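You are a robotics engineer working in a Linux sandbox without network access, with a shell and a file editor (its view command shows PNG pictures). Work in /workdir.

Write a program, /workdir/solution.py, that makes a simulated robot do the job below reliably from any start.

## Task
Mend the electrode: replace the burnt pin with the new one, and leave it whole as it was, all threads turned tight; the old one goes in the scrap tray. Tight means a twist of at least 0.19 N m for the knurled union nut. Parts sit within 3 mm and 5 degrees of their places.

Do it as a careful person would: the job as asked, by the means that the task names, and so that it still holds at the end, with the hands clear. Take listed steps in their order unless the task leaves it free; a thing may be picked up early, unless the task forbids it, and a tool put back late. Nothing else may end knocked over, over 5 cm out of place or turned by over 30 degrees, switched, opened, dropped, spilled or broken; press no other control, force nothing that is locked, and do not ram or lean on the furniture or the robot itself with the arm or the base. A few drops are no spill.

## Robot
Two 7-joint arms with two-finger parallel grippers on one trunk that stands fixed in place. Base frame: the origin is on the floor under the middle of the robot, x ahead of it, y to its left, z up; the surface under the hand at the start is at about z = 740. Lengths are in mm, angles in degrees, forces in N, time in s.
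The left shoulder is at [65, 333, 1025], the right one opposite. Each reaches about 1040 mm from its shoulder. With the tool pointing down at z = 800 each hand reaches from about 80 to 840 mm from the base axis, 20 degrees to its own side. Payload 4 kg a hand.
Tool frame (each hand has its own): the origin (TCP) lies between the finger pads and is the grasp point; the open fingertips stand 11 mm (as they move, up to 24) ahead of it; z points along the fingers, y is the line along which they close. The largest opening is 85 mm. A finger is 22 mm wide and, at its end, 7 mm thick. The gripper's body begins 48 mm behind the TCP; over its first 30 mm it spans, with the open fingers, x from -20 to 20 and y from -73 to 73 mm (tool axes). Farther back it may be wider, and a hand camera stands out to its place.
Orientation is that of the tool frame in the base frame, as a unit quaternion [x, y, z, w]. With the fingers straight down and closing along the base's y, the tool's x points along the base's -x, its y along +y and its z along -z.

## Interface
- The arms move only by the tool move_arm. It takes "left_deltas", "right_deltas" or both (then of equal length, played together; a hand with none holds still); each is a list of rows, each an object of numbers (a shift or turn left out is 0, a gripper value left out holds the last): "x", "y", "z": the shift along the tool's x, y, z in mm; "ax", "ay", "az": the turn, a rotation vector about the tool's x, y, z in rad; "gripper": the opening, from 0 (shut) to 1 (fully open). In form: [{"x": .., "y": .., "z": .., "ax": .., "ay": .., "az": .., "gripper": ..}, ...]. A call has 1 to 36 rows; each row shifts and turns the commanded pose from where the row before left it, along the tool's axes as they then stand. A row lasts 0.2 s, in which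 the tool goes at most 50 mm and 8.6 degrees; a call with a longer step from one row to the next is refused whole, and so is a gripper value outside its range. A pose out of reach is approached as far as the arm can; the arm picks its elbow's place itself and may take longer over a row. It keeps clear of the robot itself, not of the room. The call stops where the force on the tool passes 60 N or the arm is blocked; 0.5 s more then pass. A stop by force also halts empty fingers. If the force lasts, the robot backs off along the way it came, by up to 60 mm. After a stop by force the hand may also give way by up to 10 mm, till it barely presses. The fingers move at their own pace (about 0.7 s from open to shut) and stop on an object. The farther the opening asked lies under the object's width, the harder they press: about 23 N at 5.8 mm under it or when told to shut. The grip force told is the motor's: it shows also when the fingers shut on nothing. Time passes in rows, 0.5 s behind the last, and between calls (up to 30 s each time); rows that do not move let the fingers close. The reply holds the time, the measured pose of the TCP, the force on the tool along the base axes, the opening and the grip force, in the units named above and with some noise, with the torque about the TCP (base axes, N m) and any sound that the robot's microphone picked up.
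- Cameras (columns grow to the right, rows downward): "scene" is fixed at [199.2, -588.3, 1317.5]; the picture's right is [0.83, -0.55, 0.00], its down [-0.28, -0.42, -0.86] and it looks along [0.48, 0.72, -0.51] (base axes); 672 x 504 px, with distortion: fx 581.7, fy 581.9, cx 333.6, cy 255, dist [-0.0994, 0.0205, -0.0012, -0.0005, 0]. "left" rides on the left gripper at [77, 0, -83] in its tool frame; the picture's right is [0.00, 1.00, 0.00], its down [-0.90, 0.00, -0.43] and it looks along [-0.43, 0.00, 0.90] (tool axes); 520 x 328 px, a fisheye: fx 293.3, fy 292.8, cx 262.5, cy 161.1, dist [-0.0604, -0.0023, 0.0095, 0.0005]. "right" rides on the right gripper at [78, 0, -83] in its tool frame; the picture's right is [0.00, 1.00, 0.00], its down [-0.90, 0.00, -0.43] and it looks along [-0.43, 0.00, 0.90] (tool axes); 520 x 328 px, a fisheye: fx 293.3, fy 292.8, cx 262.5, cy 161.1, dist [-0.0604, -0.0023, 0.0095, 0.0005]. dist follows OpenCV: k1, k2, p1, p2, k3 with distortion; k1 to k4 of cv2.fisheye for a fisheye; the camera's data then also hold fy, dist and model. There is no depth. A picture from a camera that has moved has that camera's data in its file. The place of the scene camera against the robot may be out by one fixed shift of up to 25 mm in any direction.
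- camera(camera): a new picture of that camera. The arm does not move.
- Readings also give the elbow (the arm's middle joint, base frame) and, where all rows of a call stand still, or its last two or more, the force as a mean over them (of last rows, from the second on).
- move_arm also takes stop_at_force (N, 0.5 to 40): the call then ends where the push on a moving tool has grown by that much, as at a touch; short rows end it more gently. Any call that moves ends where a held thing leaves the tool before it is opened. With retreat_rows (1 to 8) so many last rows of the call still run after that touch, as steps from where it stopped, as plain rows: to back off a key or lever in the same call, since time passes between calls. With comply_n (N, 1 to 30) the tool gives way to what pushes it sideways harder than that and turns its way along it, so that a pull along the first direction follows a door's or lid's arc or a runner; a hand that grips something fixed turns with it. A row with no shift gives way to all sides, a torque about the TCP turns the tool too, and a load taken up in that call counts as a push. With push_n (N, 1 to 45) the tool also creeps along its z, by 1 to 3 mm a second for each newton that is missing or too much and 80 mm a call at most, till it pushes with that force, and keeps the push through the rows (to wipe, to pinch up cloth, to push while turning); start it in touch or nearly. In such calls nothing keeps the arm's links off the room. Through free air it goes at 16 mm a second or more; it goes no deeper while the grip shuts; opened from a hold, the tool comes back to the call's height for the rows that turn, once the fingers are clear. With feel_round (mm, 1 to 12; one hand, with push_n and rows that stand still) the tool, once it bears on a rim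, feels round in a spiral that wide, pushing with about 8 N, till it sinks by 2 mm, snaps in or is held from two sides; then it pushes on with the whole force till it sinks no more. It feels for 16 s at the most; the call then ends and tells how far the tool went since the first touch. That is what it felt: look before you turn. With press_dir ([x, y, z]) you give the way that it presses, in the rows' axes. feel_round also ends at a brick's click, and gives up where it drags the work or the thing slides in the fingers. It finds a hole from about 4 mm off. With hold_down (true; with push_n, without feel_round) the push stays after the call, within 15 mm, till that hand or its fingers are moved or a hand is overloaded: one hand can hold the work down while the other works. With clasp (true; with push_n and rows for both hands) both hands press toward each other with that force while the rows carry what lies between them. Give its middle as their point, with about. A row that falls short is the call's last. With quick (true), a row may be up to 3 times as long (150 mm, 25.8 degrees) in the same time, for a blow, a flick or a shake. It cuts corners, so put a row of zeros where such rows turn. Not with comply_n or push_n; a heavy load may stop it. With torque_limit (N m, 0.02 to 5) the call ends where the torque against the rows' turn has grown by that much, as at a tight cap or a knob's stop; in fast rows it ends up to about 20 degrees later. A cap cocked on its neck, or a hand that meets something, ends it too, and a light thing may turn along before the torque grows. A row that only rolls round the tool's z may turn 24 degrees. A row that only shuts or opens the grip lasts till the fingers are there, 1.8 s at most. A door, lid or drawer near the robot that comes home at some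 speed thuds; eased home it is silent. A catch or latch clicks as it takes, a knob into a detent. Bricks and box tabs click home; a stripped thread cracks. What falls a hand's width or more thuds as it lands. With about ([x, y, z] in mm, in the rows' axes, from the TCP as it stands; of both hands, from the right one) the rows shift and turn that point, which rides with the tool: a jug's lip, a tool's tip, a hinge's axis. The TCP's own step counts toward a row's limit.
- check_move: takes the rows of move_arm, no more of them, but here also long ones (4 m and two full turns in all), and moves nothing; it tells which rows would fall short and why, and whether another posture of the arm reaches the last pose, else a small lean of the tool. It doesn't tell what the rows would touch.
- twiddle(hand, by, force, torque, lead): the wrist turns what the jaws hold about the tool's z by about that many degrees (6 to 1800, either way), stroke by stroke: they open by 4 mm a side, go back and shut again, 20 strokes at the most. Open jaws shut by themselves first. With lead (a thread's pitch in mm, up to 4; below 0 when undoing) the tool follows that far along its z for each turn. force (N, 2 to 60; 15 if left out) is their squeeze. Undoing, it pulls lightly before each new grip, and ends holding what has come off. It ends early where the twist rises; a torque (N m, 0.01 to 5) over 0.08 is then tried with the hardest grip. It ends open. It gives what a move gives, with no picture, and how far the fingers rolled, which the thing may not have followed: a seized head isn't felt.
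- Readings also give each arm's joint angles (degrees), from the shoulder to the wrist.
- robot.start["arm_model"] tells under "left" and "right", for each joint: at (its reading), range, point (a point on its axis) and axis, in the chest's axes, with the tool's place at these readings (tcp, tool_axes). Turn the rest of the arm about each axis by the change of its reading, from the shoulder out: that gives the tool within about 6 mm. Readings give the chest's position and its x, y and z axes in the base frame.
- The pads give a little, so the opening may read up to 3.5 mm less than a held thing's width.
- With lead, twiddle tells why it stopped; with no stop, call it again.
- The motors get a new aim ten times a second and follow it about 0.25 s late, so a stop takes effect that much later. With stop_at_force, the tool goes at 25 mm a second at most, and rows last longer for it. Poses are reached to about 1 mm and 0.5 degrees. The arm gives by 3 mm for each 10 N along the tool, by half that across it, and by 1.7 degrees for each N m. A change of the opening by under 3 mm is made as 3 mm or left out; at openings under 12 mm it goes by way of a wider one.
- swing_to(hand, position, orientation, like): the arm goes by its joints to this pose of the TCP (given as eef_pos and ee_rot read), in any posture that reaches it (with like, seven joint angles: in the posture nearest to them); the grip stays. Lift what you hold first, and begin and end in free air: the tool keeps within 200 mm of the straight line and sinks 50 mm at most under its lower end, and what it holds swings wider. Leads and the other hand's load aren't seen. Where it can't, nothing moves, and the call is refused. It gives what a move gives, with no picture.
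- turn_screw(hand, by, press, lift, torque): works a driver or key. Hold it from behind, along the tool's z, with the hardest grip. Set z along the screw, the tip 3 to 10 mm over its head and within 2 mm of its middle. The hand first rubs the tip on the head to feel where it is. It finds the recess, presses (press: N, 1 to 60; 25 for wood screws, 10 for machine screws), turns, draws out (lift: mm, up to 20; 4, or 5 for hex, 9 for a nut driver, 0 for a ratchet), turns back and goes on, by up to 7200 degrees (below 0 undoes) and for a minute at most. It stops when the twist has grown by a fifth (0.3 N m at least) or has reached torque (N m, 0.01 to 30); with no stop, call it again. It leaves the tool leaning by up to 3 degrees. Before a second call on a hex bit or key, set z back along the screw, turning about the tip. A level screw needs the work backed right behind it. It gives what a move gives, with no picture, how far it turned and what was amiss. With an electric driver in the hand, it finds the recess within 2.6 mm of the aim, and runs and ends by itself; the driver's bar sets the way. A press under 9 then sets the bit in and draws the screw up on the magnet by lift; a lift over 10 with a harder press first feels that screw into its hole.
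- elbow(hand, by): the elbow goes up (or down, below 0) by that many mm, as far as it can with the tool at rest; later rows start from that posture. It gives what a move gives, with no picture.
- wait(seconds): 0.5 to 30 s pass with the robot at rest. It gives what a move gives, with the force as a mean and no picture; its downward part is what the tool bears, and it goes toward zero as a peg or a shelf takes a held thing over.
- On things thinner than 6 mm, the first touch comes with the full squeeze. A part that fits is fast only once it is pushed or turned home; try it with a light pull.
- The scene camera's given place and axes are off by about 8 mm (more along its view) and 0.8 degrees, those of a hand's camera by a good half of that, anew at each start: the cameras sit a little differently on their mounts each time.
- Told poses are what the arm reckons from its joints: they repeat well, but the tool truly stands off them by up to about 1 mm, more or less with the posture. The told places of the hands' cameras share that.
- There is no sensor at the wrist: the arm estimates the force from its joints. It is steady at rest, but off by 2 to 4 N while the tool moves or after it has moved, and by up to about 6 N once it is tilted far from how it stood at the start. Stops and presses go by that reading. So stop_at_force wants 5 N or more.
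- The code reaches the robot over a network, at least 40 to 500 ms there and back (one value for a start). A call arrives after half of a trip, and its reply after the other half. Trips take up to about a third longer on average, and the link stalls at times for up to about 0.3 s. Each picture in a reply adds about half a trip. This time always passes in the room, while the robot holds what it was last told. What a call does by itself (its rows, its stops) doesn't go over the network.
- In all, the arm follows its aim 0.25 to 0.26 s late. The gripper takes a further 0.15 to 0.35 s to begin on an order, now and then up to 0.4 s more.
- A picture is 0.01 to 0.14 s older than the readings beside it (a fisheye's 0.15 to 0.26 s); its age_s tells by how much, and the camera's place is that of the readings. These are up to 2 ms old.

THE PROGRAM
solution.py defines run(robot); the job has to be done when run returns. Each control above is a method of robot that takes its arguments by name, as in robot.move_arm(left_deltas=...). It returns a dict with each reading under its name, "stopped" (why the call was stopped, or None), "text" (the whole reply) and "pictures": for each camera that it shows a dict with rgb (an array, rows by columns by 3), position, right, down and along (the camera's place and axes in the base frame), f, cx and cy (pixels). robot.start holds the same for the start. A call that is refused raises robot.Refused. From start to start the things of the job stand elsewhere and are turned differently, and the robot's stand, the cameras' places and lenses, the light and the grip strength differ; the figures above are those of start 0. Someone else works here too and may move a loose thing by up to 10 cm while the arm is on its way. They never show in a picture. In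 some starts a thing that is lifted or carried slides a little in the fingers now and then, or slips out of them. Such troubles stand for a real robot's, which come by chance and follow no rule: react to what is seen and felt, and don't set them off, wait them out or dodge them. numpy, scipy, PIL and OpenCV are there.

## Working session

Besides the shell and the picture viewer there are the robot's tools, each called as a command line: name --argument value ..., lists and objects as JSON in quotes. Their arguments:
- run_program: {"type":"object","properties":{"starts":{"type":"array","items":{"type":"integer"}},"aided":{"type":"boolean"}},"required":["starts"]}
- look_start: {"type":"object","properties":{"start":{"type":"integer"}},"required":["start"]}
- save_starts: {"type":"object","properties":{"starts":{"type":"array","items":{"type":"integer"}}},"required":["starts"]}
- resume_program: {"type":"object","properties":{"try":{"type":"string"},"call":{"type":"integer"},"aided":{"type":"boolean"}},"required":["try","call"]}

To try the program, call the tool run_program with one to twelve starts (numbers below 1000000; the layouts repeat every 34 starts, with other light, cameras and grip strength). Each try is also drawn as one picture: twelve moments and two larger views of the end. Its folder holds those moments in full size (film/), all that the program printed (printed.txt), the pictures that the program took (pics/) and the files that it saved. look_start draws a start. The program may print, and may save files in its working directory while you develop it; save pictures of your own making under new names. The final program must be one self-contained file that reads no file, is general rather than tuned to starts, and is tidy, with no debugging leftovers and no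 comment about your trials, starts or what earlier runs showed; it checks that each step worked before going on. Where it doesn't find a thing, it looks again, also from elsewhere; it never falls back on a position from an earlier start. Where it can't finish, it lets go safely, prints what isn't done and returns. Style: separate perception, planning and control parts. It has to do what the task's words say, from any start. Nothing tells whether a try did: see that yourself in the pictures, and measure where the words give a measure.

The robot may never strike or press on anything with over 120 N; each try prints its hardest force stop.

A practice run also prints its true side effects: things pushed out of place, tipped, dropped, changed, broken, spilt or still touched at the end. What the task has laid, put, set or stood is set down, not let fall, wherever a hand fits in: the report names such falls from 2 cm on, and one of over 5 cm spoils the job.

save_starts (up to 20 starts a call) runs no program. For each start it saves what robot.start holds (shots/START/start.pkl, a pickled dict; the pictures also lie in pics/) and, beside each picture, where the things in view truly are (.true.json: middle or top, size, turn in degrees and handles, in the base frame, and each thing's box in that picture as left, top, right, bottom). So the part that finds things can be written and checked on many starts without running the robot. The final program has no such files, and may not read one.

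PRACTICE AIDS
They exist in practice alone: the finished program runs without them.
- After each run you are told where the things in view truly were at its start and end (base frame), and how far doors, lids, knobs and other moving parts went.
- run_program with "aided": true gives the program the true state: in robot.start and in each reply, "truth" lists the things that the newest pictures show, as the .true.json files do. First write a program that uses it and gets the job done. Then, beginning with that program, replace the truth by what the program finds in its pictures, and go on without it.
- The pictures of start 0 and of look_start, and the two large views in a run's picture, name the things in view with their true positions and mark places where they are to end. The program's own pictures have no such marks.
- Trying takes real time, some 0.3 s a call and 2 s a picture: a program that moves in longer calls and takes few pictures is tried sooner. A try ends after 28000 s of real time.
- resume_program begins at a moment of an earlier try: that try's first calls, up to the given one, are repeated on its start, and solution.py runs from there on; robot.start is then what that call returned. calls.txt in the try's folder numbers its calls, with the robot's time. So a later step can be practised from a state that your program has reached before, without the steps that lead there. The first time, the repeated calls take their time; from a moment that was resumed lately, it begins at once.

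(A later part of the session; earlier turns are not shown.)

```bash
cd /workdir/dev; cat s4_planning.py
```

```text
# =============================================================================
# Planning
# =============================================================================

WRIST = 310.0
UPPER_ARM, FOREARM = 421.0, 314.0
ARM_SPAN = (290.0, 726.0)
WRIST_ROLL = 160.0
TRAVEL_MARGIN = 10.0
HOVER_GAP = 14.0
BACKDROP_SLOPE, BACKDROP_HEIGHT = 2.2, 275.0
LEANS = (0, -12, -24, -36, 12, 24)
FLIP_LEANS = (-55, -45)

# How the fingers go round a body: by its ends or by its sides, with what share of their full depth,
# how far off their middle line, and with how much of their opening to spare.
Style = namedtuple("Style", "endwise depth offset spare")
FIRM = Style(False, 1.0, 0, 18)
CRAMPED = [Style(True, 1.0, 0, 18)] + [Style(endwise, 0.5, offset, 10)
                                       for offset in (0, -6, 6) for endwise in (True, False)]

# What the planner knows of an arm: roll is its last joint, roll_sense that joint's change per degree of yaw.
ArmState = namedtuple("ArmState", "side shoulder pose roll roll_sense")
# A way to do a step: go to hover, from where the hand works down to low.
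Option = namedtuple("Option", "cost hover low")
# Where a part is to rest (under its middle), its tilt there, and the height at which it is brought there.
Target = namedtuple("Target", "place tilt above")
# One carry: its hand, the hand's lean and grip, the ways to that grip and the places to end at, the best first.
Carry = namedtuple("Carry", "side lean grip options targets")


class World:
    """What is known of the bench: the electrode, the parts on it and the loose ones."""

    def __init__(self):
        self.map = BenchMap()
        self.site = None
        self.back_edge = None
        self.fixture = []
        self.tray = None
        self.stack = {}
        self.loose = {}
        self.touches = []

    def place_electrode(self, site, turn, parts):
        self.site, self.stack = site, {part: seated(part, site) for part in parts}
        self.fixture = [Box(at_height(site, BENCH), turn, size) for size in (PLATE_SIZE, BLOCK_SIZE, FITTINGS_SIZE)]
        for along, across in product(*[(-offset, offset) for offset in SCREW_OFFSET]):
            self.fixture.append(Box(site + along * level(turn) + across * level(turn + 90), turn, SCREW_SIZE))

    def note_touch(self, pose, opening):
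        """Keeps posts under both fingertips, one of which has met something that was not known."""
        for side in (-1, 1):
            x, y, z = pose.position + pose.frame @ [0, side * (opening / 2 + 3.5), fingertip(opening)]
            self.touches.append((x, y, 5, z))

    def forget(self, part):
        self.stack.pop(part, None)
        self.loose.pop(part, None)

    def note(self, part, body):
        """Keeps where the part was seen, on the electrode's axis or loose, and returns its body as kept."""
        self.forget(part)
        if part is SLEEVE and body.axis @ (UP - 0.3 * level(heading(body.middle))) < 0:
            body = Body(body.shape, body.along(body.shape.height), -body.axis)
        if apart(body.middle, self.site) < SEATED and body.tilt < 3:
            seat = seated(part, self.site)
            rise = body.foot[2] - seat.foot[2]
            self.stack[part] = body = seat if rise < SEATED else seat.moved(rise * UP)
        else:
            self.loose[part] = body
        return body

    def fixed_bodies(self, without=None):
        """The holder and the parts on it."""
        return electrode(self.site, []) + [body for part, body in self.stack.items() if part is not without]

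    def bodies(self, without=None):
        return self.fixed_bodies(without) + [body for part, body in self.loose.items() if part is not without]

    def top(self, without=None):
        """The height of the electrode's highest point."""
        return max(body.heights[1] for body in self.fixed_bodies(without))

    def can_rest(self, part, body):
        """Whether the loose part can be there: before the leaflet and the wall, inside nothing and not in the air."""
        x, y = body.middle[:2]
        columns, block = abs(self.map.points[0, :, 1] - y) < 8, self.fixture[1]
        girth = body.surface(np.array([(*body.shape.girth, phi) for phi in np.arange(12) * np.pi / 6]), self.site)
        inside = [other.contains(girth) for other in self.bodies(part)]
        inside.append((block.inset(girth) > 1) & (girth[:, 2] < block.top - 2))
        supports = [BENCH + 18] + [box.top for box in self.fixture + [self.tray] if box.inset(body.middle) > -20]
        support = self.top(part) if apart(body.middle, self.site) < 45 else max(supports)
        return bool(columns.any() and 300 < x < self.back_edge[columns].max() + 25
                    and np.any(inside, axis=0).mean() < 0.3 and BENCH - 5 < body.heights[0] < support + 3)

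    def posts(self, bodies):
        """The bodies and the furnishings as upright posts: x, y, radius and top."""
        posts = self.touches + [(*point[:2], 5, box.top) for box in self.fixture for point in box.grid(8.0)]
        for body in bodies:
            corners = body.shape.section
            for radius, height in np.vstack([corners, (corners + np.roll(corners, 1, axis=0)) / 2]):
                centre = body.along(height)
                posts.append((*centre[:2], radius, centre[2] + radius * np.hypot(*body.axis[:2])))
        floor = self.tray.grid(7.0)
        posts += [(*point[:2], 5, self.tray.top) for point in floor[self.tray.inset(floor) < 4]]
        for y, front in zip(self.map.points[0, ::3, 1], self.back_edge[::3]):
            posts += [(front + depth, y, 9, BENCH + min(25 + BACKDROP_SLOPE * depth, BACKDROP_HEIGHT))
                      for depth in range(5, 200, 15) if np.hypot(front + depth, y) < 1150]
        return np.array(posts, float)

    def travel_posts(self):
        return np.empty((0, 4)) if self.site is None else self.posts(self.bodies())

    def work_posts(self, part, pose):
        """What the hand has to keep off while it grips the part or sets it down at this pose."""
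        if part is None:
            return self.travel_posts()
        if apart(pose.position + fingertip(part.width) * pose.frame[:, 2], self.site) > 20:
            return self.posts(self.bodies(part))
        return self.posts([body for other, body in self.loose.items() if other is not part])

    def room_at(self, places, without=None):
        """How far these places are from anything that stands on the bench."""
        cells = np.round((places[:, :2] - self.map.points[0, 0, :2]) / self.map.CELL).astype(int)
        room = self.map.room()[cells[:, 0], cells[:, 1]]
        for part, body in self.loose.items():
            if part is not without:
                room = np.minimum(room, np.linalg.norm(places[:, :2] - body.middle[:2], axis=1) - body.shape.radius)
        return np.minimum(room, np.linalg.norm(places - self.tray.middle, axis=1) - 100)

    def parking_targets(self, arm, part, tilt):
        """Bare places on the bench that the arm reaches straight from above, the best first."""
        places = self.map.points[::4, ::4].reshape(-1, 3)
        room = self.room_at(places, part)
        from_site = np.linalg.norm(places[:, :2] - self.site[:2], axis=1)
        from_shoulder = np.linalg.norm(places[:, :2] - arm.shoulder[:2], axis=1)
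        cost = from_site - 1.5 * np.minimum(room, 95) + 2 * np.maximum(places[:, 0] - self.site[0] + 30, 0)
        usable = (room > 50) & (from_site > 130) & (from_site < 330) & (from_shoulder > 420) & (from_shoulder < 680)
        targets = []
        for place in places[usable][np.argsort(cost[usable])]:
            if len(targets) < 8 and all(apart(place, target.place) >= 55 for target in targets):
                targets.append(Target(place, tilt, BENCH + PIN.height + 8))
        return targets


def hand_balls(opening):
    """Balls (x, y, z, radius in the tool frame) that fill the hand and its camera."""
    half, tip = opening / 2, fingertip(opening)
    balls = [(0, 0, -100, 45), (0, 0, -150, 48), (0, 0, -210, 48), (0, 0, -270, 48), (0, 0, -320, 52),
             (80, 0, -88, 29), (68, 0, -165, 42), (-48, 0, -108, 24)]
    for side in (-1, 1):
        balls += [(x, side * (half + 3.5), tip - 4, 4) for x in (-7, 0, 7)]
        balls += [(x, side * (half + 6), tip - back, 7) for x in (-5, 5) for back in (15, 27)]
        balls += [(0, side * (half + 14), tip - 45, 18), (0, side * (half / 2 + 32), -60, 22)]
    return np.array(balls, float)


def carried_balls(part, held, pose):
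    """Small balls (in the tool frame) on the rims of the held body, where it is and where it may slide to."""
    marks = np.array([(r, z, phi) for r, z in held.shape.rims for phi in np.arange(12) * np.pi / 6])
    points = held.surface(marks, np.array([300.0, 900.0, 0.0]))
    points = np.vstack([points, points - slack(part) * UP @ pose.frame])
    return np.column_stack([points, np.ones(len(points))])


def clearance(poses, balls, posts):
    """The least gap between the balls, at any of the poses, and the posts."""
    least = np.inf
    for pose in poses:
        centres = pose.position + balls[:, :3] @ pose.frame.T
        near = posts[np.linalg.norm(posts[:, :2] - pose.position[:2], axis=1) < 330]
        sideways = np.linalg.norm(centres[:, None, :2] - near[:, :2], axis=-1) - near[:, 2]
        gaps = np.hypot(np.maximum(sideways, 0), np.maximum(centres[:, 2:] - near[:, 3], 0)) - balls[:, 3:]
        least = min(least, gaps.min(initial=np.inf))
    return float(least)


def headroom(poses, balls):
    """The least gap between the balls, at any of the poses, and the bench."""
    return min(float((pose.height + balls[:, :3] @ pose.frame[2] - balls[:, 3]).min()) for pose in poses) - BENCH


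def wrist_of(pose):
    return pose.position - WRIST * pose.frame[:, 2]


def in_reach(arm, pose):
    """Whether the wrist is within the arm's span, and bent neither too far nor through its straight position."""
    span = wrist_of(pose) - arm.shoulder
    distance = np.linalg.norm(span)
    if not ARM_SPAN[0] < distance < ARM_SPAN[1]:
        return False
    dip = np.degrees(np.arccos((distance ** 2 + FOREARM ** 2 - UPPER_ARM ** 2) / (2 * distance * FOREARM)))
    forearm = rotation(dip * unit(np.cross(UP, span))) @ unit(span)
    return 22 < angle_between(forearm, pose.frame[:, 2]) < 112


def yaw_to(arm, goal):
    """The turn about the vertical to goal that keeps the last joint in its range, and where it leaves that joint."""
    yaw = heading(goal.frame[:, 1]) - heading(arm.pose.frame[:, 1])
    swing = wrapped(heading(wrist_of(goal) - arm.shoulder) - heading(wrist_of(arm.pose) - arm.shoulder))
    roll = wrapped(arm.roll + arm.roll_sense * (yaw - swing))
    return (roll - arm.roll) * arm.roll_sense + swing, roll


def steps_between(start, goal, yaw=None, step=35.0):
    """Poses, one for each row, on the straight way to goal, turning by yaw about the vertical."""
    if yaw is None:
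        yaw = wrapped(heading(goal.frame[:, 1]) - heading(start.frame[:, 1]))
    rest = Rotation.from_matrix(rotation(-yaw * UP) @ goal.frame @ start.frame.T).as_rotvec(degrees=True)
    shift = goal.position - start.position
    count = int(max(np.linalg.norm(shift) / step, (abs(yaw) + np.linalg.norm(rest)) / 8.0)) + 1
    return [Pose(start.position + s * shift, rotation(s * yaw * UP) @ rotation(s * rest) @ start.frame)
            for s in np.arange(1, count + 1) / count]


def route(arm, goal, balls, posts):
    """Poses that lead to goal clear of the posts and the bench, or None.

    The way is straight, or else higher up and, where the arm is stretched, nearer to the shoulder."""
    yaw, start = yaw_to(arm, goal)[0], arm.pose

    def room(poses):
        return min(clearance(poses, balls, posts), headroom(poses, balls))

    def drawn(pose, rise, back):
        inward = unit(at_height(arm.shoulder - pose.position, 0))
        return Pose(at_height(pose.position, max(start.height, goal.height) + rise) + back * inward, pose.frame)

    margin = min(TRAVEL_MARGIN, room([start, goal]) - 0.5)
    ways = [[(start, goal, yaw)]]
    for detour in sorted(product(range(0, 200, 20), (0, 50, 120, 200)), key=sum):
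        up, over = drawn(start, *detour), drawn(goal, *detour)
        ways.append([(start, up, 0.0), (up, over, yaw), (over, goal, 0.0)])
    for legs in ways:
        fine = [pose for leg in legs for pose in steps_between(*leg, step=12.0)]
        if all(in_reach(arm, pose) for pose in fine[2::2]) and room(fine) >= margin:
            return [pose for leg in legs for pose in steps_between(*leg)]
    return None


def workable(world, arm, options, opening, part=None):
    """Those options that the arm reaches with room for its hand, the best first."""
    options = [option for option in options if abs(yaw_to(arm, option.hover)[1]) < WRIST_ROLL
               and in_reach(arm, option.hover) and in_reach(arm, option.low)]
    if not options:
        return []
    rated, balls = [], hand_balls(opening)
    travel_posts, work_posts = world.travel_posts(), world.work_posts(part, options[0].low)
    for option in options:
        room = clearance(steps_between(option.hover, option.low, step=20.0), balls, work_posts)
        if min(room, clearance([option.hover], balls, travel_posts) - 3, headroom([option.low], balls)) > 1:
            turn, roll = yaw_to(arm, option.hover)
            rated.append(option._replace(cost=option.cost + (roll / 90) ** 2 + abs(turn) / 180 + max(25 - room, 0) / 5))
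    return sorted(rated, key=lambda option: option.cost)


def resting_pose(arm):
    """A pose high up on the arm's own side."""
    out = np.array([380.0, 0.5 * arm.shoulder[1], 20.0])
    return Pose(arm.shoulder + out, tool_frame(heading(out)))


def camera_sides(arm, place):
    """Headings for the camera's side of the hand, all round."""
    return heading(place - arm.shoulder) + np.arange(0, 360, 20)


def look_options(arm, place, distance, leans, unlike=()):
    """Poses with place this far ahead of the TCP; those cost least whose camera is far from the eyes in unlike."""
    options = []
    for lean in leans:
        for side in camera_sides(arm, place):
            frame = tool_frame(side, lean)
            pose = Pose(place - distance * frame[:, 2], frame)
            eye = pose.position + frame @ [77.0, 0.0, -83.0]
            novelty = min([angle_between(eye - place, other - place) for other in unlike] + [35.0])
            options.append(Option(1.5 * leans.index(lean) + (35 - novelty) / 4, pose, pose))
    return options


class Grip(namedtuple("Grip", "part body style")):
    """A way to take a part that rests as body."""

    @property
    def width(self):
        """What lies between the pads; upside down, a part has its widest rim uppermost."""
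        if self.style.endwise:
            return self.part.shape.height
        return 2 * self.part.shape.radius if self.body.inverted else self.part.width

    @property
    def opening(self):
        bulk = 2 * self.part.shape.radius - 8 if self.style is FIRM else 0
        return min(max(self.width, bulk) + self.style.spare, FULL_OPENING)

    def sides(self, arm, lean):
        """The headings of the camera's side with which the pads lie flat against the body."""
        body = self.body
        if self.style.endwise:
            return [heading(body.axis) - 90, heading(body.axis) + 90] if abs(body.tilt - 90) < 15 else []
        if abs(body.tilt - 90) > 84:
            return camera_sides(arm, body.foot)
        return [heading(-body.axis)] + ([] if body.lying and lean in FLIP_LEANS else [heading(body.axis)])

    def pose(self, frame):
        """The pose with this frame in which the pads cover the body's axis and keep off what it rests on."""
        part, body, style = self
        corner, length = FINGER_WIDTH / 2 * abs(frame[2, 0]), part.shape.height
        if body.lying:
            tips = body.along(length / 2 if style.endwise else part.hold + FINGER_WIDTH / 2 * abs(frame[:, 0] @ body.axis))
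            tips = at_height(tips, max(tips[2] - 8 * style.depth, body.heights[0] + 2.5 + corner))
        else:
            full = length - part.hold - corner if body.upright else min(12.0, length - 3.5 - corner)
            tips = body.along(length - full * style.depth if body.upright else full * style.depth)
            tips = tips - 15 * style.depth * frame[2, 2] * at_height(frame[:, 2], 0)
        aside = style.offset * unit(at_height(frame[:, 0], 0))
        return Pose(tips + aside - fingertip(self.width) * frame[:, 2], frame)


def grip_options(world, arm, grip, lean):
    """Ways to the grip with this lean, each from a hover pose that is over the part and would lift it clear."""
    part, body, options = grip.part, grip.body, []
    around = world.top(part) if apart(body.middle, world.site) < 45 else body.heights[0] + 15
    lift = around + slack(part) + 6 - body.heights[0]
    for side in grip.sides(arm, lean):
        low = grip.pose(tool_frame(side, lean))
        tips = low.height + fingertip(0) * low.frame[2, 2] - FINGER_WIDTH / 2 * abs(low.frame[2, 0])
        options.append(Option(0.0, low.raised(max(max(around, body.heights[1]) + HOVER_GAP - tips, lift)), low))
    return options


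def pinched(body, pose):
    """The body in the tool frame once the pads have shut on it and so centred and squared it."""
    local = body.into(pose)
    axis = unit(local.axis * ([0, 1, 0] if abs(local.axis[1]) > 0.7 else [1, 0, 1]))
    return Body(body.shape, local.middle * [1, 0, 1] - axis * body.shape.height / 2, axis)


def lean_for(held, tilt):
    """The least lean of the tool that gives the held body this tilt; one held by its ends needs none."""
    if held.axis[1]:
        return 0.0
    upright = np.degrees(np.arctan2(-held.axis[0], -held.axis[2]))
    return min(wrapped(upright - tilt), wrapped(upright + tilt), key=abs)


def rest_option(held, target, side):
    """Setting the held body down at the target, with the camera toward side."""
    frame = tool_frame(side, lean_for(held, target.tilt))
    body = held.out_of(Pose(np.zeros(3), frame))
    low = Pose(target.place - at_height(body.middle, body.heights[0]), frame)
    return Option(0.0, low.raised(target.above - target.place[2]), low)


def rest_options(arm, held, target):
    """Ways to set the held body down; one that is laid down is best left pointing at the shoulder."""
    options = [rest_option(held, target, side) for side in camera_sides(arm, target.place)]
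    if not target.tilt:
        return options
    inward = at_height(arm.shoulder - target.place, 0)
    return [o._replace(cost=angle_between(o.low.frame @ held.axis, inward) / 20) for o in options]


def carries(world, arms, grip, leans, targets):
    """The ways in which one of the arms takes the gripped part to one of the targets, the most upright first."""
    for lean, arm in product(leans, arms):
        options = workable(world, arm, grip_options(world, arm, grip, lean), grip.opening, grip.part)
        if options:
            held = pinched(grip.body, options[0].low)
            good = [target for target in targets
                    if workable(world, arm, rest_options(arm, held, target), grip.opening, grip.part)]
            if good:
                yield Carry(arm.side, lean, grip, options, good)


def plan_carries(world, arms, part, body, target):
    """Ways to carry a part on, the best first: to target if one hand can do that, else to a handier place.

    arms come in their order of preference; without a target the part is put aside."""
    firm, tilt = Grip(part, body, FIRM), 0 if body.upright else 90 if body.lying else 180
    if target is not None and abs(target.tilt - body.tilt) < 3:
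        yield from carries(world, arms, firm, LEANS[:1] if part is NUT else LEANS, [target])
    if tilt:
        yield from carries(world, arms, firm, FLIP_LEANS, world.parking_targets(arms[0], part, tilt - 90))
    parking = world.parking_targets(arms[0], part, tilt)
    for style in [FIRM] + CRAMPED:
        yield from carries(world, arms, Grip(part, body, style), LEANS, parking)
```

```bash
cd /workdir/dev; cat s6_job.py
```

```text
# =============================================================================
# The job
# =============================================================================

ATTEMPTS = 16
ASIDE = 75.0
BENEATH = {NEW_PIN: None, SLEEVE: NEW_PIN, HEAD: SLEEVE, NUT: HEAD}
STROKE = 240.0
TIGHT = 0.19
AMPLE = 2 * TIGHT


class Job:
    def __init__(self, robot):
        self.robot = robot
        self.arms = [Arm(robot, "left"), Arm(robot, "right")]
        self.world = World()
        self.last_place = {}
        self.failed_ways = []
        self.checked = None
        self.tight = False

    # ---- Getting about

    def reach(self, arm, options, part=None):
        """Takes the arm to the hover pose of the best option that it can work, and returns that option."""
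        balls, posts = hand_balls(arm.opening), self.world.travel_posts()
        if arm.held is not None:
            balls = np.vstack([balls, carried_balls(arm.part, arm.held, arm.pose)])
        for option in workable(self.world, arm.state, options, arm.opening, part)[:8]:
            poses = route(arm.state, option.hover, balls, posts)
            if poses and arm.can_follow(poses + [option.low]):
                arm.travel(poses)
                return option
        raise Mishap(f"the {arm.side} arm found no free way")

    def rest(self, arm):
        """Takes the arm up and out to its side."""
        if not arm.resting:
            pose = resting_pose(arm.state)
            poses = route(arm.state, pose, hand_balls(arm.opening), self.world.travel_posts())
            if poses and arm.can_follow(poses):
                arm.travel(poses)
            else:
                arm.creep(max(arm.aim.height, BENCH + 240), force=15)
            arm.swing(pose)
            arm.resting = True

    def use(self, side):
        """The arm on this side, with the other one out of its way."""
        self.rest(next(arm for arm in self.arms if arm.side != side))
        return next(arm for arm in self.arms if arm.side == side)

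    def view(self, place, distance, leans=(0, -15, -30, -42), unlike=(), arms=None):
        """A picture of the place from the first arm that can take one."""
        for arm in arms or self.arms:
            options = look_options(arm.state, place, distance, leans, unlike)
            if workable(self.world, arm.state, options, arm.opening):
                self.reach(self.use(arm.side), options)
                return arm.look()
        raise Mishap("no hand can look there")

    def tour(self, near):
        """Pictures of the bench from high up, beginning near a place."""
        places = [np.array([x, y, BENCH]) for x in (450, 720) for y in (-480, -160, 160, 480)]
        for leans in ((-25, -35, 0), (0, -15, -35)):
            for place in [at_height(near, BENCH)] + sorted(places, key=lambda place: apart(place, near)):
                try:
                    yield self.view(place, 300, leans)
                except Mishap:
                    continue

    # ---- Finding things

    def survey(self):
        """Maps the bench, finds the electrode, the tray and the new pin, and trues both cameras."""
        world, whole = self.world, [OLD_PIN, SLEEVE, HEAD, NUT]
        pictures = [arm.first_picture for arm in self.arms]
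        for arm in self.arms:
            arm.swing(resting_pose(arm.state))
        for arm in self.arms:
            self.reach(arm, look_options(arm.state, np.array([740, 0.65 * arm.shoulder[1], BENCH + 40]), 340, (-25,)))
            pictures.append(arm.look())
        more = self.tour(np.array([600.0, 0.0, BENCH]))

        def first(find, name):
            for picture in chain(pictures[::-1], more):
                if picture not in pictures:
                    pictures.append(picture)
                found = find(picture)
                if found is not None:
                    return found
            raise Trouble(f"the {name} is nowhere to be seen")

        site = first(lambda picture: find_electrode(picture, whole), "electrode")
        world.tray = first(find_tray, "scrap tray")
        for picture in pictures:
            world.map.add(picture)
        world.back_edge = world.map.back_edge(site[0] + 70)
        world.place_electrode(site, find_fittings(pictures, site), whole)
        self.arms.sort(key=lambda arm: apart(arm.shoulder, site))
        for arm in self.arms[::-1]:
            self.true_camera(arm, whole)
        self.last_place = {part: world.site for part in whole}
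        sightings = [s for picture in pictures for s in find_part(picture, NEW_PIN, world.bodies(), world.can_rest)]
        self.last_place[NEW_PIN] = max(sightings, key=merit_of).body.middle if sightings else world.site
        self.locate(NEW_PIN)
        return True

    def true_camera(self, arm, whole):
        """Finds how the arm's camera sits on its mount, and exactly where the electrode is."""
        world, pictures = self.world, []
        for distance in (150, 90, 130, 80, 110, 160):
            eyes = [picture.camera.eye for picture in pictures]
            pictures.append(self.view(world.site + 105 * UP, distance, unlike=eyes, arms=[arm]))
            if len(pictures) >= 4:
                mount, site, support = calibrate(pictures, world.site, whole)
                if support > LIKELY:
                    arm.mount = mount
                    world.place_electrode(site, find_fittings(pictures, site), whole)
                    return
        raise Mishap(f"the {arm.side} camera's pictures of the electrode do not agree")

    def locate(self, part):
        """Finds the part and returns its body: the first sure sighting, or else the likeliest of all."""
        best = Sighting(LIKELY, None)
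        for sighting in self.search(part):
            best = max(best, sighting, key=merit_of)
            if best.merit > SURE[part.colour]:
                break
        if best.body is None:
            raise Trouble(f"the {part.name} is nowhere to be seen")
        self.last_place[part] = best.body.middle
        return self.world.note(part, best.body)

    def search(self, part):
        """Sightings of the part from looks where it was last, and then all over the bench."""
        world, near = self.world, self.last_place[part]
        perch = seated(part, world.site).middle + 12 * UP
        if apart(near, world.site) < 60:
            yield self.spot_on_electrode(part)
        yield from self.spot_on_bench(part, near)
        if apart(near, world.site) < 60:
            yield self.spot_askew(part, perch)
        tried = []
        for picture in self.tour(near):
            for _, body in find_part(picture, part, world.bodies(part), world.can_rest)[:3]:
                if sum(apart(body.middle, place) < 30 for place in tried) < 2:
                    tried.append(body.middle)
                    yield from self.spot_on_bench(part, body.middle)
        yield self.spot_on_electrode(part)
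        for place in (perch, world.tray.middle + 20 * UP, at_height(near, BENCH + 20)):
            yield self.spot_askew(part, place)

    def spot_on_electrode(self, part):
        """A sighting of the part at or over its seat, from a slanting look."""
        seat = seated(part, self.world.site)
        picture = self.view(seat.middle, 100, (24, 12, 0, -15, -30), arms=self.arms[:1])
        return find_on_electrode(picture, part, seat, self.world.fixed_bodies(part))

    def spot_on_bench(self, part, near):
        """Sightings of the part loose near a place, each from two close pictures, or more where these leave doubt."""
        world, others = self.world, self.world.bodies(part)
        try:
            first = self.view(at_height(near, BENCH + 20), 150)
            for _, guess in find_part(first, part, others, world.can_rest)[:2]:
                second = self.view(guess.middle, 120, unlike=[first.camera.eye])
                merit, body = confirm_loose([first, second], part, guess, others)
                if world.can_rest(part, body):
                    yield Sighting(merit, body)
                if merit > LIKELY / 2:
                    yield self.spot_askew(part, body.middle)
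        except Mishap as mishap:
            print(f"Looking elsewhere, because {mishap}.")

    def spot_askew(self, part, near):
        """A sighting of the part perched or leaning near a place, from three sides."""
        pictures = []
        for _ in range(3):
            pictures.append(self.view(near, 120, unlike=[picture.camera.eye for picture in pictures]))
        return find_askew(pictures, part, near, self.world.bodies(part), self.world.can_rest)

    def spot_tray(self):
        for tray in filter(None, map(find_tray, self.tour(self.world.tray.middle))):
            self.world.tray = tray
            return
        raise Trouble("the scrap tray is nowhere to be seen")

    # ---- Handling parts

    def pick(self, arm, grip, options):
        """Grips the part and lifts it clear."""
        world, (part, body, _) = self.world, grip
        arm.open_to(grip.opening)
        option = self.reach(arm, options, part)
        if part in world.loose:
            picture, others = arm.look(), world.bodies(part)
            body = refine_loose([picture], body, others, search=4)
            if likeness(picture, part, body, others) < LIKELY:
                raise Mishap(f"the {part.name} is no longer where it was")
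        low = grip._replace(body=body).pose(option.low.frame)
        arm.travel(steps_between(arm.aim, low.raised(option.hover.height - low.height)))
        arm.creep(low.height)
        if arm.pose.height - low.height > SEATED:
            world.note_touch(arm.pose, arm.opening)
            raise Mishap(f"the fingers met something on their way to the {part.name}")
        if not arm.shut(grip.width):
            raise Mishap(f"the fingers missed the {part.name}")
        screwed_on = part is NUT and part in world.stack
        world.forget(part)
        if screwed_on:
            self.undo_nut(arm, body, option.hover.height)
        else:
            arm.take(part, body)
            if not arm.creep(option.hover.height, force=12):
                raise Mishap(f"the {part.name} does not come away")

    def put(self, arm, grip, targets):
        """Sets the held part down at the first of the targets that takes it, else on a bare spot."""
        world, part = self.world, grip.part
        for target in targets[:4] + world.parking_targets(arm.state, part, targets[0].tilt)[:6]:
            options = rest_options(arm.state, arm.held, target)
            if not workable(world, arm.state, options, arm.opening, part):
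                continue
            option = self.reach(arm, options, part)
            on_electrode = apart(target.place, world.site) < 5
            if (self.insert if on_electrode else self.set_down)(arm, part, target, option):
                body = arm.held.out_of(option.low)
                self.last_place[part] = body.middle
                if on_electrode and part is NUT:
                    self.do_up_nut(arm, option.low.height)
                arm.open_to(grip.opening)
                arm.travel(steps_between(arm.aim, arm.aim.raised(max(body.heights[1] + 38 - arm.aim.height, 30))))
                (world.stack if on_electrode else world.loose)[part] = body
                return
        raise Mishap(f"there is no place to set the {part.name} down")

    def lower(self, arm, height):
        """Lowers the held part till it touches, and tells whether it is down; it may have slid in the fingers."""
        arm.creep(height - 1.5)
        short = arm.pose.height - height
        return short < SEATED or short - slide_in_hand(arm.look(), arm.part, arm.held) < SEATED

    def set_down(self, arm, part, target, option):
        """Lowers the held part onto the bench or into the tray, if the place is still free."""
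        picture, body = arm.look(), arm.held.out_of(arm.pose)
        colour = "red" if self.world.tray.inset(target.place) > 0 else None
        hanging = [body.moved(-drop * UP) for drop in np.linspace(0, slack(part), 3)]
        if not spot_is_free(picture, target.place, part.shape.radius + 18, colour, hanging):
            return False
        for _ in range(3):
            arm.creep(option.low.height - 1.5)
            if arm.pose.height - option.low.height < slack(part):
                return True
        arm.creep(option.hover.height, force=15)
        return False

    def insert(self, arm, part, target, option):
        """Lowers the held part onto the electrode, feeling for its way where it catches."""
        picture = arm.look()
        slide = slide_in_hand(picture, part, arm.held)
        if abs(slide) < SEATED:
            arm.held = centred_in_hand(picture, arm.held)
        shift = electrode_shift(picture, self.world.fixed_bodies(), [arm.held.out_of(arm.pose).moved(-slide * UP)])
        option = rest_option(arm.held, target._replace(place=target.place + shift), option.low.camera_side)
        arm.travel(steps_between(arm.aim, option.hover))
        if self.lower(arm, option.low.height):
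            return True
        arm.feel_in()
        if self.lower(arm, option.low.height):
            return True
        arm.creep(option.hover.height, force=15)
        return False

    def free_hand(self, arm):
        """Lets go of whatever the hand has, once that rests on something, and lifts the hand clear."""
        if arm.held is not None:
            drop = arm.held.out_of(arm.aim).heights[0] - BENCH
            arm.part = arm.held = None
            arm.creep(arm.aim.height - drop, force=8)
        arm.open_to(min(arm.opening + 18, FULL_OPENING))
        arm.creep(max(arm.aim.height, BENCH + 190), force=15)

    # ---- The nut

    def regrip_nut(self, arm, sense, height):
        """Lets go of the nut, winds the hand back for a stroke in this sense, and grips again at this height."""
        arm.open_to(NUT.width + 14)
        arm.roll_by(-sense * STROKE / 2 - arm.wound, 24)
        if abs(arm.aim.height - height) > 1:
            arm.creep(height)
        if not arm.shut(NUT.width):
            raise Mishap("the fingers missed the nut")

    def undo_nut(self, arm, body, clear):
        """Unscrews the gripped nut, stroke by stroke, till a light pull lifts it to the height clear."""
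        self.tight = False
        to_go = seated(NUT, self.world.site).foot[2] + THREAD - body.foot[2]
        free = body.moved(max(to_go, 0) * UP)
        while to_go > -4 * PITCH:
            stroke = STROKE / 2 + arm.wound
            lead = stroke / 360 * PITCH
            arm.roll_by(-stroke, sink=-np.clip(to_go, 0, lead))
            to_go -= lead
            height = arm.aim.height
            if to_go < -PITCH / 2:
                arm.take(NUT, free)
                if arm.creep(clear):
                    return
                arm.creep(height, force=15)
            self.regrip_nut(arm, -1, height)
        raise Mishap("the nut does not come off")

    def do_up_nut(self, arm, start):
        """Screws the nut down from the hand's height start, slowly where its seat is near, till it is tight.

        The pads slip over the nut's corners, so a twist that is only just enough is tried again with new grips."""
        idle, borne, to_go = [arm.twist], [], THREAD
        while to_go > -3 * PITCH and len(borne) < 4 and max(borne, default=0) < AMPLE:
            if to_go < THREAD:
                self.regrip_nut(arm, 1, start - THREAD + max(to_go, 0))
                idle.append(arm.twist)
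            before = arm.wound
            stroke = STROKE / 2 - before
            pace, limit = (15, 0.45) if to_go > PITCH else (6, 0.3)
            if not arm.roll_by(stroke, pace, np.clip(to_go, 0, stroke / 360 * PITCH), torque_limit=limit):
                twist = arm.wring(np.mean(idle), TIGHT / 2, AMPLE)
                borne += [twist] if twist > 1.4 * TIGHT else []
            to_go -= max(arm.wound - before, 30) / 360 * PITCH
        self.tight = bool(borne)

    # ---- The steps: each call looks, does one carry if that is needed, and tells whether the step was done before

    def carry(self, part, body, target):
        """Carries the part on in the best way that has not failed twice in this step."""
        world = self.world
        if world.tray.inset(body.middle) > -50:
            self.spot_tray()
        for carry in plan_carries(world, [arm.state for arm in self.arms], part, body, target):
            way = carry.side, carry.lean, carry.grip.style
            if self.failed_ways.count(way) < 2:
                break
        else:
            self.failed_ways, world.touches = [], []
            raise Mishap(f"no hand can take the {part.name} from where it is")
        arm = self.use(carry.side)
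        try:
            self.pick(arm, carry.grip, carry.options)
            self.put(arm, carry.grip, carry.targets)
        except (Mishap, self.robot.Refused):
            if part in world.stack or part in world.loose:
                self.failed_ways.append(way)
            else:
                self.last_place[part], self.checked = arm.pose.position, None
            self.free_hand(arm)
            raise

    def put_aside(self, part):
        body = self.locate(part)
        done = apart(body.middle, self.world.site) > ASIDE
        if not done:
            self.carry(part, body, None)
        return done

    def scrap(self, part):
        self.spot_tray()
        body, tray = self.locate(part), self.world.tray
        done = tray.inset(body.middle) > 5 and body.heights[0] < BENCH + 12
        if not done:
            self.carry(part, body, Target(tray.middle + TRAY_FLOOR * UP, 0 if body.upright else 90,
                                          tray.top + slack(part) + 6))
        return done

    def mount(self, part):
        world, beneath = self.world, BENEATH[part]
        body, seat = self.locate(part), seated(part, world.site)
        if part in world.stack and body.foot[2] < seat.foot[2] + SEATED and (self.tight or part is not NUT):
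            self.checked = part
            return True
        if part in world.loose and apart(body.middle, world.site) < ASIDE:
            self.carry(part, body, None)
        elif part in world.loose and beneath not in (None, self.checked):
            self.mount(beneath)
        else:
            self.carry(part, body, Target(seat.foot + (THREAD if part is NUT else 0) * UP, 0,
                                          world.top(part) + slack(part) + 6))
        return False

    def steps(self):
        return [("find the parts", self.survey),
                ("take off the union nut", lambda: self.put_aside(NUT)),
                ("take off the copper head", lambda: self.put_aside(HEAD)),
                ("take off the sleeve", lambda: self.put_aside(SLEEVE)),
                ("put the burnt pin in the scrap tray", lambda: self.scrap(OLD_PIN)),
                ("set the new pin in the holder", lambda: self.mount(NEW_PIN)),
                ("put the sleeve back", lambda: self.mount(SLEEVE)),
                ("put the copper head back", lambda: self.mount(HEAD)),
                ("do the union nut up tight", lambda: self.mount(NUT)),
                ("see that the burnt pin is still in the tray", lambda: self.scrap(OLD_PIN))]

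    def persist(self, step):
        """Repeats the step till it finds itself done."""
        self.failed_ways, self.world.touches = [], []
        for attempt in range(ATTEMPTS):
            try:
                if step():
                    return
            except (Mishap, self.robot.Refused) as mishap:
                print(f"Trying again, because {mishap}.")
                if attempt % 2:
                    self.withdraw()
        raise Trouble("a step does not work out")

    def withdraw(self):
        """Takes both hands, empty, away from the work."""
        for arm in sorted(self.arms, key=lambda arm: arm.aim.height):
            try:
                if not arm.resting:
                    self.free_hand(arm)
                    self.rest(arm)
            except (Mishap, self.robot.Refused) as mishap:
                print(f"The {arm.side} hand is not back at rest, because {mishap}.")


def run(robot):
    job = Job(robot)
    to_do = job.steps()
    try:
        while to_do:
            job.persist(to_do[0][1])
            del to_do[0]
    except Trouble as trouble:
        print(f"Stopped, because {trouble}. Not done: {'; '.join(name for name, _ in to_do)}.")
    finally:
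        job.withdraw()
```

```bash
cd /workdir/dev; cat build.sh debug.py askew.py drop.py tr.sh ed.py lg.py res.py; ls ../runs | tail -30
```

```text
#!/bin/bash
cd /workdir/dev
cat s1_geometry.py s2_perception.py s3_parts.py s4_planning.py s5_control.py s6_job.py > core.py
if [ "$1" = final ]; then cp core.py ../solution.py; else cat core.py debug.py $1 > ../solution.py; fi
python3 -c "exec(open('/workdir/solution.py').read())" && python3 -m pyflakes core.py 2>/dev/null; wc -l core.py


# ---- development tracing (not part of the final program)
import pickle as _pk, time as _tm, traceback as _tb
_LOG=[]; _S={'n':0,'t':0,'truth':[],'depth':0,'tag':'','pic':0}
_NAMES={'burnt pin':'burnt pin','new pin':'new pin','sleeve':'sleeve','copper head':'copper head','union nut':'nut'}
def _f(v):
    if isinstance(v,Body):
        return f"B(mid={np.round(v.middle,1).tolist()} tilt={v.tilt:.1f} hd={heading(v.axis):.0f})"
    if isinstance(v,Part): return v.name
    if isinstance(v,Arm): return v.side
    if isinstance(v,Picture): return 'pic'
    if isinstance(v,Option): return f"O(hover={np.round(v.hover.position).tolist()} low={np.round(v.low.position,1).tolist()} side={heading(np.cross(v.low.frame[:,1],-UP)):.0f} lean={-np.degrees(np.arcsin(v.low.frame[2,0])):.0f})"
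    if isinstance(v,Grip): return f"{v.part.name} {tuple(v.style)}"
    if isinstance(v,Pose): return f"P({np.round(v.position,1).tolist()})"
    if isinstance(v,np.ndarray): return str(np.round(v,2).tolist()) if v.size<8 else 'arr'
    if isinstance(v,float): return f"{v:.2f}"
    if isinstance(v,tuple): return '('+', '.join(_f(x) for x in v)+')'
    if isinstance(v,list): return '['+' '.join(_f(x) for x in v[:3])+']' if v and isinstance(v[0],Sighting) else f'[{len(v)}]'
    if callable(v) or isinstance(v,(Job,World)): return '.'
    return str(v)
_TR=[]
def _p(*a): _TR.append(f"{_S['n']:4d} {_S['t']:6.1f} "+' '*_S['depth']+' '.join(map(str,a)))
_print=print
def print(*a): _p('PRINT',*a); _S.setdefault('said',[]).append(f"{_S['n']}:"+' '.join(map(str,a)))
def _truth(part=None):
    return [(t['name'][-6:],t.get('centre',t.get('top')),t.get('tilt'),t.get('yaw')) for t in _S['truth'] if part is None or _NAMES[part.name] in t['name']]
def _wrap(f,name,enter=False,extra=None):
    def g(*a,**k):
        part=next((x if isinstance(x,Part) else x.part for x in a if isinstance(x,(Part,Grip))),None)
        if enter: _p('>',name,*[_f(x) for x in a if isinstance(x,(Part,Arm,Target,Grip))]); _S['depth']+=1; old=_S['tag']; _S['tag']=name+':'+(part.name if part else '')
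        t=_tm.process_time()
        try: r=f(*a,**k)
        except Exception as e:
            if enter: _S['depth']-=1; _S['tag']=old
            _p('!',name,type(e).__name__,e); raise
        if enter: _S['depth']-=1; _S['tag']=old
        if not enter or r is not None: _p('=',name,_f(r),f'[{_tm.process_time()-t:.1f}s]' if not enter else '',extra(a) if extra else '',_truth(part) if part and _S['truth'] else '')
        return r
    return g
for _n in 'survey true_camera locate spot_askew spot_tray pick put set_down insert undo_nut do_up_nut free_hand withdraw'.split():
    if hasattr(Job,_n): setattr(Job,_n,_wrap(getattr(Job,_n),_n,True))
def _arm(a): return f"p={np.round(a[0].pose.position,1).tolist()} F={_S.get(a[0].side+'F')} T={a[0].twist:.2f} w={a[0].opening} j7={a[0].roll}"
for _n in 'creep feel_in roll_by shut swing wring'.split(): setattr(Arm,_n,_wrap(getattr(Arm,_n),_n,extra=_arm))
Job.reach=_wrap(Job.reach,'reach',extra=lambda a:f"{a[1].side} j={_S[a[1].side]}")
for _n in 'find_electrode calibrate find_tray find_part confirm_loose find_on_electrode slide_in_hand find_askew spot_is_free plan_carry'.split():
    if _n in globals(): globals()[_n]=_wrap(globals()[_n],_n)
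_look=Arm.look
def _lk(self):
    p=_look(self); _S['pic']+=1
    _LOG.append(dict(n=_S['n'],tag=_S['tag'],side=self.side,data=p.data,pose=tuple(p.pose),opening=p.opening,mount=self.mount,truth=_S['truth'],
        held=None if self.held is None else (self.part.name,self.held.foot,self.held.axis),site=_S['job'].world.site,
        stack={q.name:(b.foot,b.axis) for q,b in _S['job'].world.stack.items()},loose={q.name:(b.foot,b.axis) for q,b in _S['job'].world.loose.items()}))
    _p('pic',len(_LOG)-1,self.side,'' if self.held is None else 'held '+_f(self.held.out_of(self.pose))+' in hand '+_f(self.held)+str(_truth(self.part))); return p
Arm.look=_lk
_init=Job.__init__
def _ji(self,robot): _S['job']=self; _init(self,robot)
Job.__init__=_ji
class _Proxy:
    def __init__(s,r): s._r=r; s.start=r.start; s.Refused=r.Refused
    def __getattr__(s,name):
        def call(**k):
            rep=getattr(s._r,name)(**k); _S['n']+=1
            _S['t']=rep.get('time',_S['t'])
            if 'truth' in rep and name=='camera': _S['truth']=rep['truth']
            for h in('left','right'):
                if h+'_joint angles' in rep: _S[h]=[int(x) for x in rep[h+'_joint angles']]; _S[h+'F']=rep[h+'_ft_force']
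            ex=[l[:220] for l in rep['text'].split('\n') if l and not l.startswith(('left_','right_','chest','time','left joints','right joints','every row'))]
            if ex and name!='camera': _p('  |',name,*ex)
            return rep
        return call
_run=run
def run(robot):
    try: _run(_Proxy(robot))
    except Exception: _p(_tb.format_exc()); _print('CRASH',_tb.format_exc()[-300:])
    open('trace.txt','w').write('\n'.join(_TR)+'\n'); _print(' '.join(_S.get('said',[])).replace('Trying again: ','')[-420:])
    w=_S['job'].world
    _pk.dump(dict(pics=_LOG,bare=w.map.bare,low=w.map.low,back=w.back_edge,site=w.site,tray=None if w.tray is None else tuple(w.tray),turn=w.fixture[0].heading if w.fixture else None,arms={a.side:(a.shoulder,a.roll_sense) for a in _S['job'].arms}),open('log.pkl','wb'))


# ---- development only: lets parts go near the electrode, and photographs where they end
_rng=np.random.default_rng()
_put=Job.put
def _put2(self,arm,grip,targets):
    w=self.world; part=grip.part
    if _S.get('drops',0)<5 and _rng.random()<0.45 and arm.held.out_of(arm.pose).upright:
        r=_rng.choice([2,3,4,6,10,16,24,34]); place=w.site+r*level(_rng.uniform(80,280))
        t=Target(at_height(place,w.top(part)+slack(part)+5),0,w.top(part)+slack(part)+6)
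        o=rest_options(arm.state,arm.held,t)
        if workable(w,arm.state,o,arm.opening,None):
            self.reach(arm,o); _S['drops']=_S.get('drops',0)+1
            arm.open_to(arm.opening+8); arm._move([STILL]*5); _p('DROP',part.name,r)
            arm.creep(BENCH+200,force=15); ps=[]; old=_S['tag']; _S['tag']='data:'+part.name
            for k in range(0): ps.append(self.view(w.site+70*UP,140,unlike=[p.camera.eye for p in ps]))
            _S['tag']=old
            self.last_place[part]=w.site
            raise _Dropped(f'DROP {part.name[-6:]}')
    return _put(self,arm,grip,targets)
class _Dropped(Mishap): pass
Job.put=_put2
_carry=Job.carry
def _carry2(self,part,body,target):
    try: _carry(self,part,body,target)
    except _Dropped: self.last_place[part]=self.world.site; raise
Job.carry=_carry2


# ---- development only: lets held parts go at random moments, to practise finding them again
_rng=np.random.default_rng(SEED if 'SEED' in globals() else None)
_mv=Arm._move
def _dropping(self,rows,aim=None,**o):
    tag=_S['tag']
    if self.held is not None and len(rows)>4 and 'push_n' not in o and _S.get('drops',0)<5 and (tag.startswith(('pick','put','undo')) or _rng.random()<0.3):
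        hit=np.flatnonzero(_rng.random(len(rows)-1)<0.022)
        foot=self.held.out_of(self.pose).heights[0]
        if len(hit) and not(tag.startswith(('pick','undo')) and hit[0]<4):
            k=int(hit[0]); rows=[dict(r) for r in rows[:k+3]]+[STILL]; rows[k]['gripper']=min((self.opening+6)/85,1)
            name=self.part.name; self.part=self.held=None; _S['drops']=_S.get('drops',0)+1
            _mv(self,rows); _mv(self,[STILL]*3); self.aim=self.pose; _p('DROP',name,np.round(self.pose.position))
            raise Mishap(f'DROP {name[-6:]}')
    return _mv(self,rows,aim,**o)
Arm._move=_dropping
#!/bin/bash
# usage: tr.sh run from to [grep -v extra]
f=/workdir/runs/$1/trace.txt; [ -f $f ] || f=/workdir/runs/$1/printed.txt
awk -v a=$2 -v b=$3 '($1+0>=a && $1+0<=b) || $1 !~ /^[0-9]+$/' $f | grep -v "settle\|= locate\|= spot_on\|> spot_on\|= shut True\|pic [0-9]* [a-z]* $\|= set_down True\|> set_down\|> insert\|spot_is_free True${4:+\|$4}" | sed -e 's/\[[0-9]\.[0-9]s\]//' -e 's/hover=[^ ]* [^ ]* [^ ]* //' -e 's/\.0\([],]\)/\1/g' -e 's/, /,/g' -e 's/  */ /g' -e "/reach\|plan_carry/s/\[('.*//" | cut -c1-230
def sub(f,a,b):
    s=open(f).read()
    assert s.count(a)==1,(f,a,s.count(a))
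    open(f,'w').write(s.replace(a,b))
def cut(f,a,b,new):
    s=open(f).read(); i=s.index(a); j=s.index(b,i) if b else len(s)
    open(f,'w').write(s[:i]+new+s[j:])
g,p,q,pl,c,j='s1_geometry.py s2_perception.py s3_parts.py s4_planning.py s5_control.py s6_job.py'.split()
exec(open('/workdir/dev/core.py').read())
from util import *
import pickle,glob
PARTS={p.name:p for p in (OLD_PIN,NEW_PIN,SLEEVE,HEAD,NUT)}
TN={'burnt pin':'burnt pin','new pin':'new pin','sleeve':'sleeve','copper head':'copper head','union nut':'nut'}
def loadlog(run):
    return pickle.load(open(glob.glob(f'/workdir/runs/{run}/log.pkl')[0],'rb'))
def pic(e): return Picture(e['data'],e['mount'],Pose(*e['pose']),e['opening'])
def bodies(d): return {PARTS[k]:Body(PARTS[k].shape,*v) for k,v in d.items()}
def held(e): return Body(PARTS[e['held'][0]].shape,*e['held'][1:])
def truth(e,part):
    return next((t for t in e['truth'] if TN[part.name] in t['name']),None)
def draw(im,p,bs,others=[],col=(0,255,0),k=1):
    for ed in visible_edges(Sight(p,p.camera,list(bs),list(others))):
        for x,y in ed.pixels: cv2.circle(im,(int(round((x+.5)*k-.5)),int(round((y+.5)*k-.5))),0 if k<2 else 1,col,-1)
    return im
def bright(im,g=0.7): return (255*(im/255.)**g).astype(np.uint8)
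def show(items,cols=3,out='../pics/a.png',crop=None,k=1):
    ims=[]; C={}
    for run,i in items:
        if run not in C: C[run]=loadlog(run)
        e=C[run]['pics'][i]; im=bright(e['data']['rgb'].copy())
        if crop: im=im[crop[1]:crop[3],crop[0]:crop[2]]
        if k!=1: im=cv2.resize(im,None,fx=k,fy=k,interpolation=cv2.INTER_CUBIC)
        ims.append(label(im,f'{run.split("start")[1]}:{i}'))
    montage(ims,cols,out)
def world_of(G,e=None,tray=None):
    w=World(); w.map.bare=G['bare']; w.map.low=G['low']; w.back_edge=G['back']
    w.place_electrode(G['site'],G.get('turn') or 90,[OLD_PIN,SLEEVE,HEAD,NUT])
    if G.get('tray'): w.tray=Box(*G['tray'])
    else:
        t=next(t for x in G['pics'] for t in x['truth'] if 'tray' in t['name']); w.tray=Box(at_height(t.get('centre',t.get('top')),BENCH),t['yaw'],TRAY_SIZE)
    if e is not None: w.stack=bodies(e['stack']); w.loose=bodies(e['loose'])
    return w
SH={'left':np.array([65.,333,1025]),'right':np.array([65.,-333,1025])}
def state(side,pose=None,roll=None):
    a=ArmState(side,SH[side],None,0,-1.0 if side=="left" else 1.0)
    pose=pose or resting_pose(a)
    if roll is None: roll=a.roll_sense*wrapped(heading(pose.frame[:,0])-heading(wrist_of(pose)-a.shoulder))
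    return a._replace(pose=pose,roll=roll)
import sys,glob,re
for r in sorted(glob.glob(f'/workdir/runs/{sys.argv[1]}_*'),key=lambda r:int(r.split('start')[1])):
    try: L=open(r+'/trace.txt').read().split('\n')
    except Exception: print(r,'no trace'); continue
    last=[l for l in L if re.match(r' *\d+ ',l)][-1].split()
    print(r.split('start')[1],'calls',last[0],'t',last[1],'picks',sum('> pick' in l for l in L),'feel',sum('= feel_in' in l for l in L),'wring',[l.split()[4] for l in L if '= wring' in l],'mis',sum('PRINT' in l for l in L))
014_start0
014_start10
014_start11
014_start12
014_start14
014_start16
014_start18
014_start19
014_start20
014_start21
014_start23
014_start3
015_start25
015_start27
015_start28
015_start29
015_start30
015_start31
015_start32
015_start33
016_start2
016_start25
016_start27
016_start28
016_start29
016_start30
016_start31
016_start32
016_start33
016_start4
```

```bash
cd /workdir/dev; ls ../runs/016_start30; grep -n "DROP\|PRINT" ../runs/016_start30/trace.txt | cut -c1-200; cat ../runs/016_start30/printed.txt | tail -20
```

```text
calls.txt
film
film.png
log.pkl
pics
printed.txt
solution.py
trace.txt
131: 131  274.0 DROP sleeve 24
135: 134  277.9 PRINT Trying again, because DROP sleeve.
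244: 245  430.1 PRINT Stopped, because the sleeve is nowhere to be seen. Not done: take off the sleeve; put the burnt pin in the scrap tray; set the new pin in the holder; put the sleeve back; put the
134:Trying again, because DROP sleeve. 245:Stopped, because the sleeve is nowhere to be seen. Not done: take off the sleeve; put the burnt pin in the scrap tray; set the new pin in the holder; put the sleeve back; put the copper head back; do the union nut up tight; see that the burnt pin is still in the tray.
```

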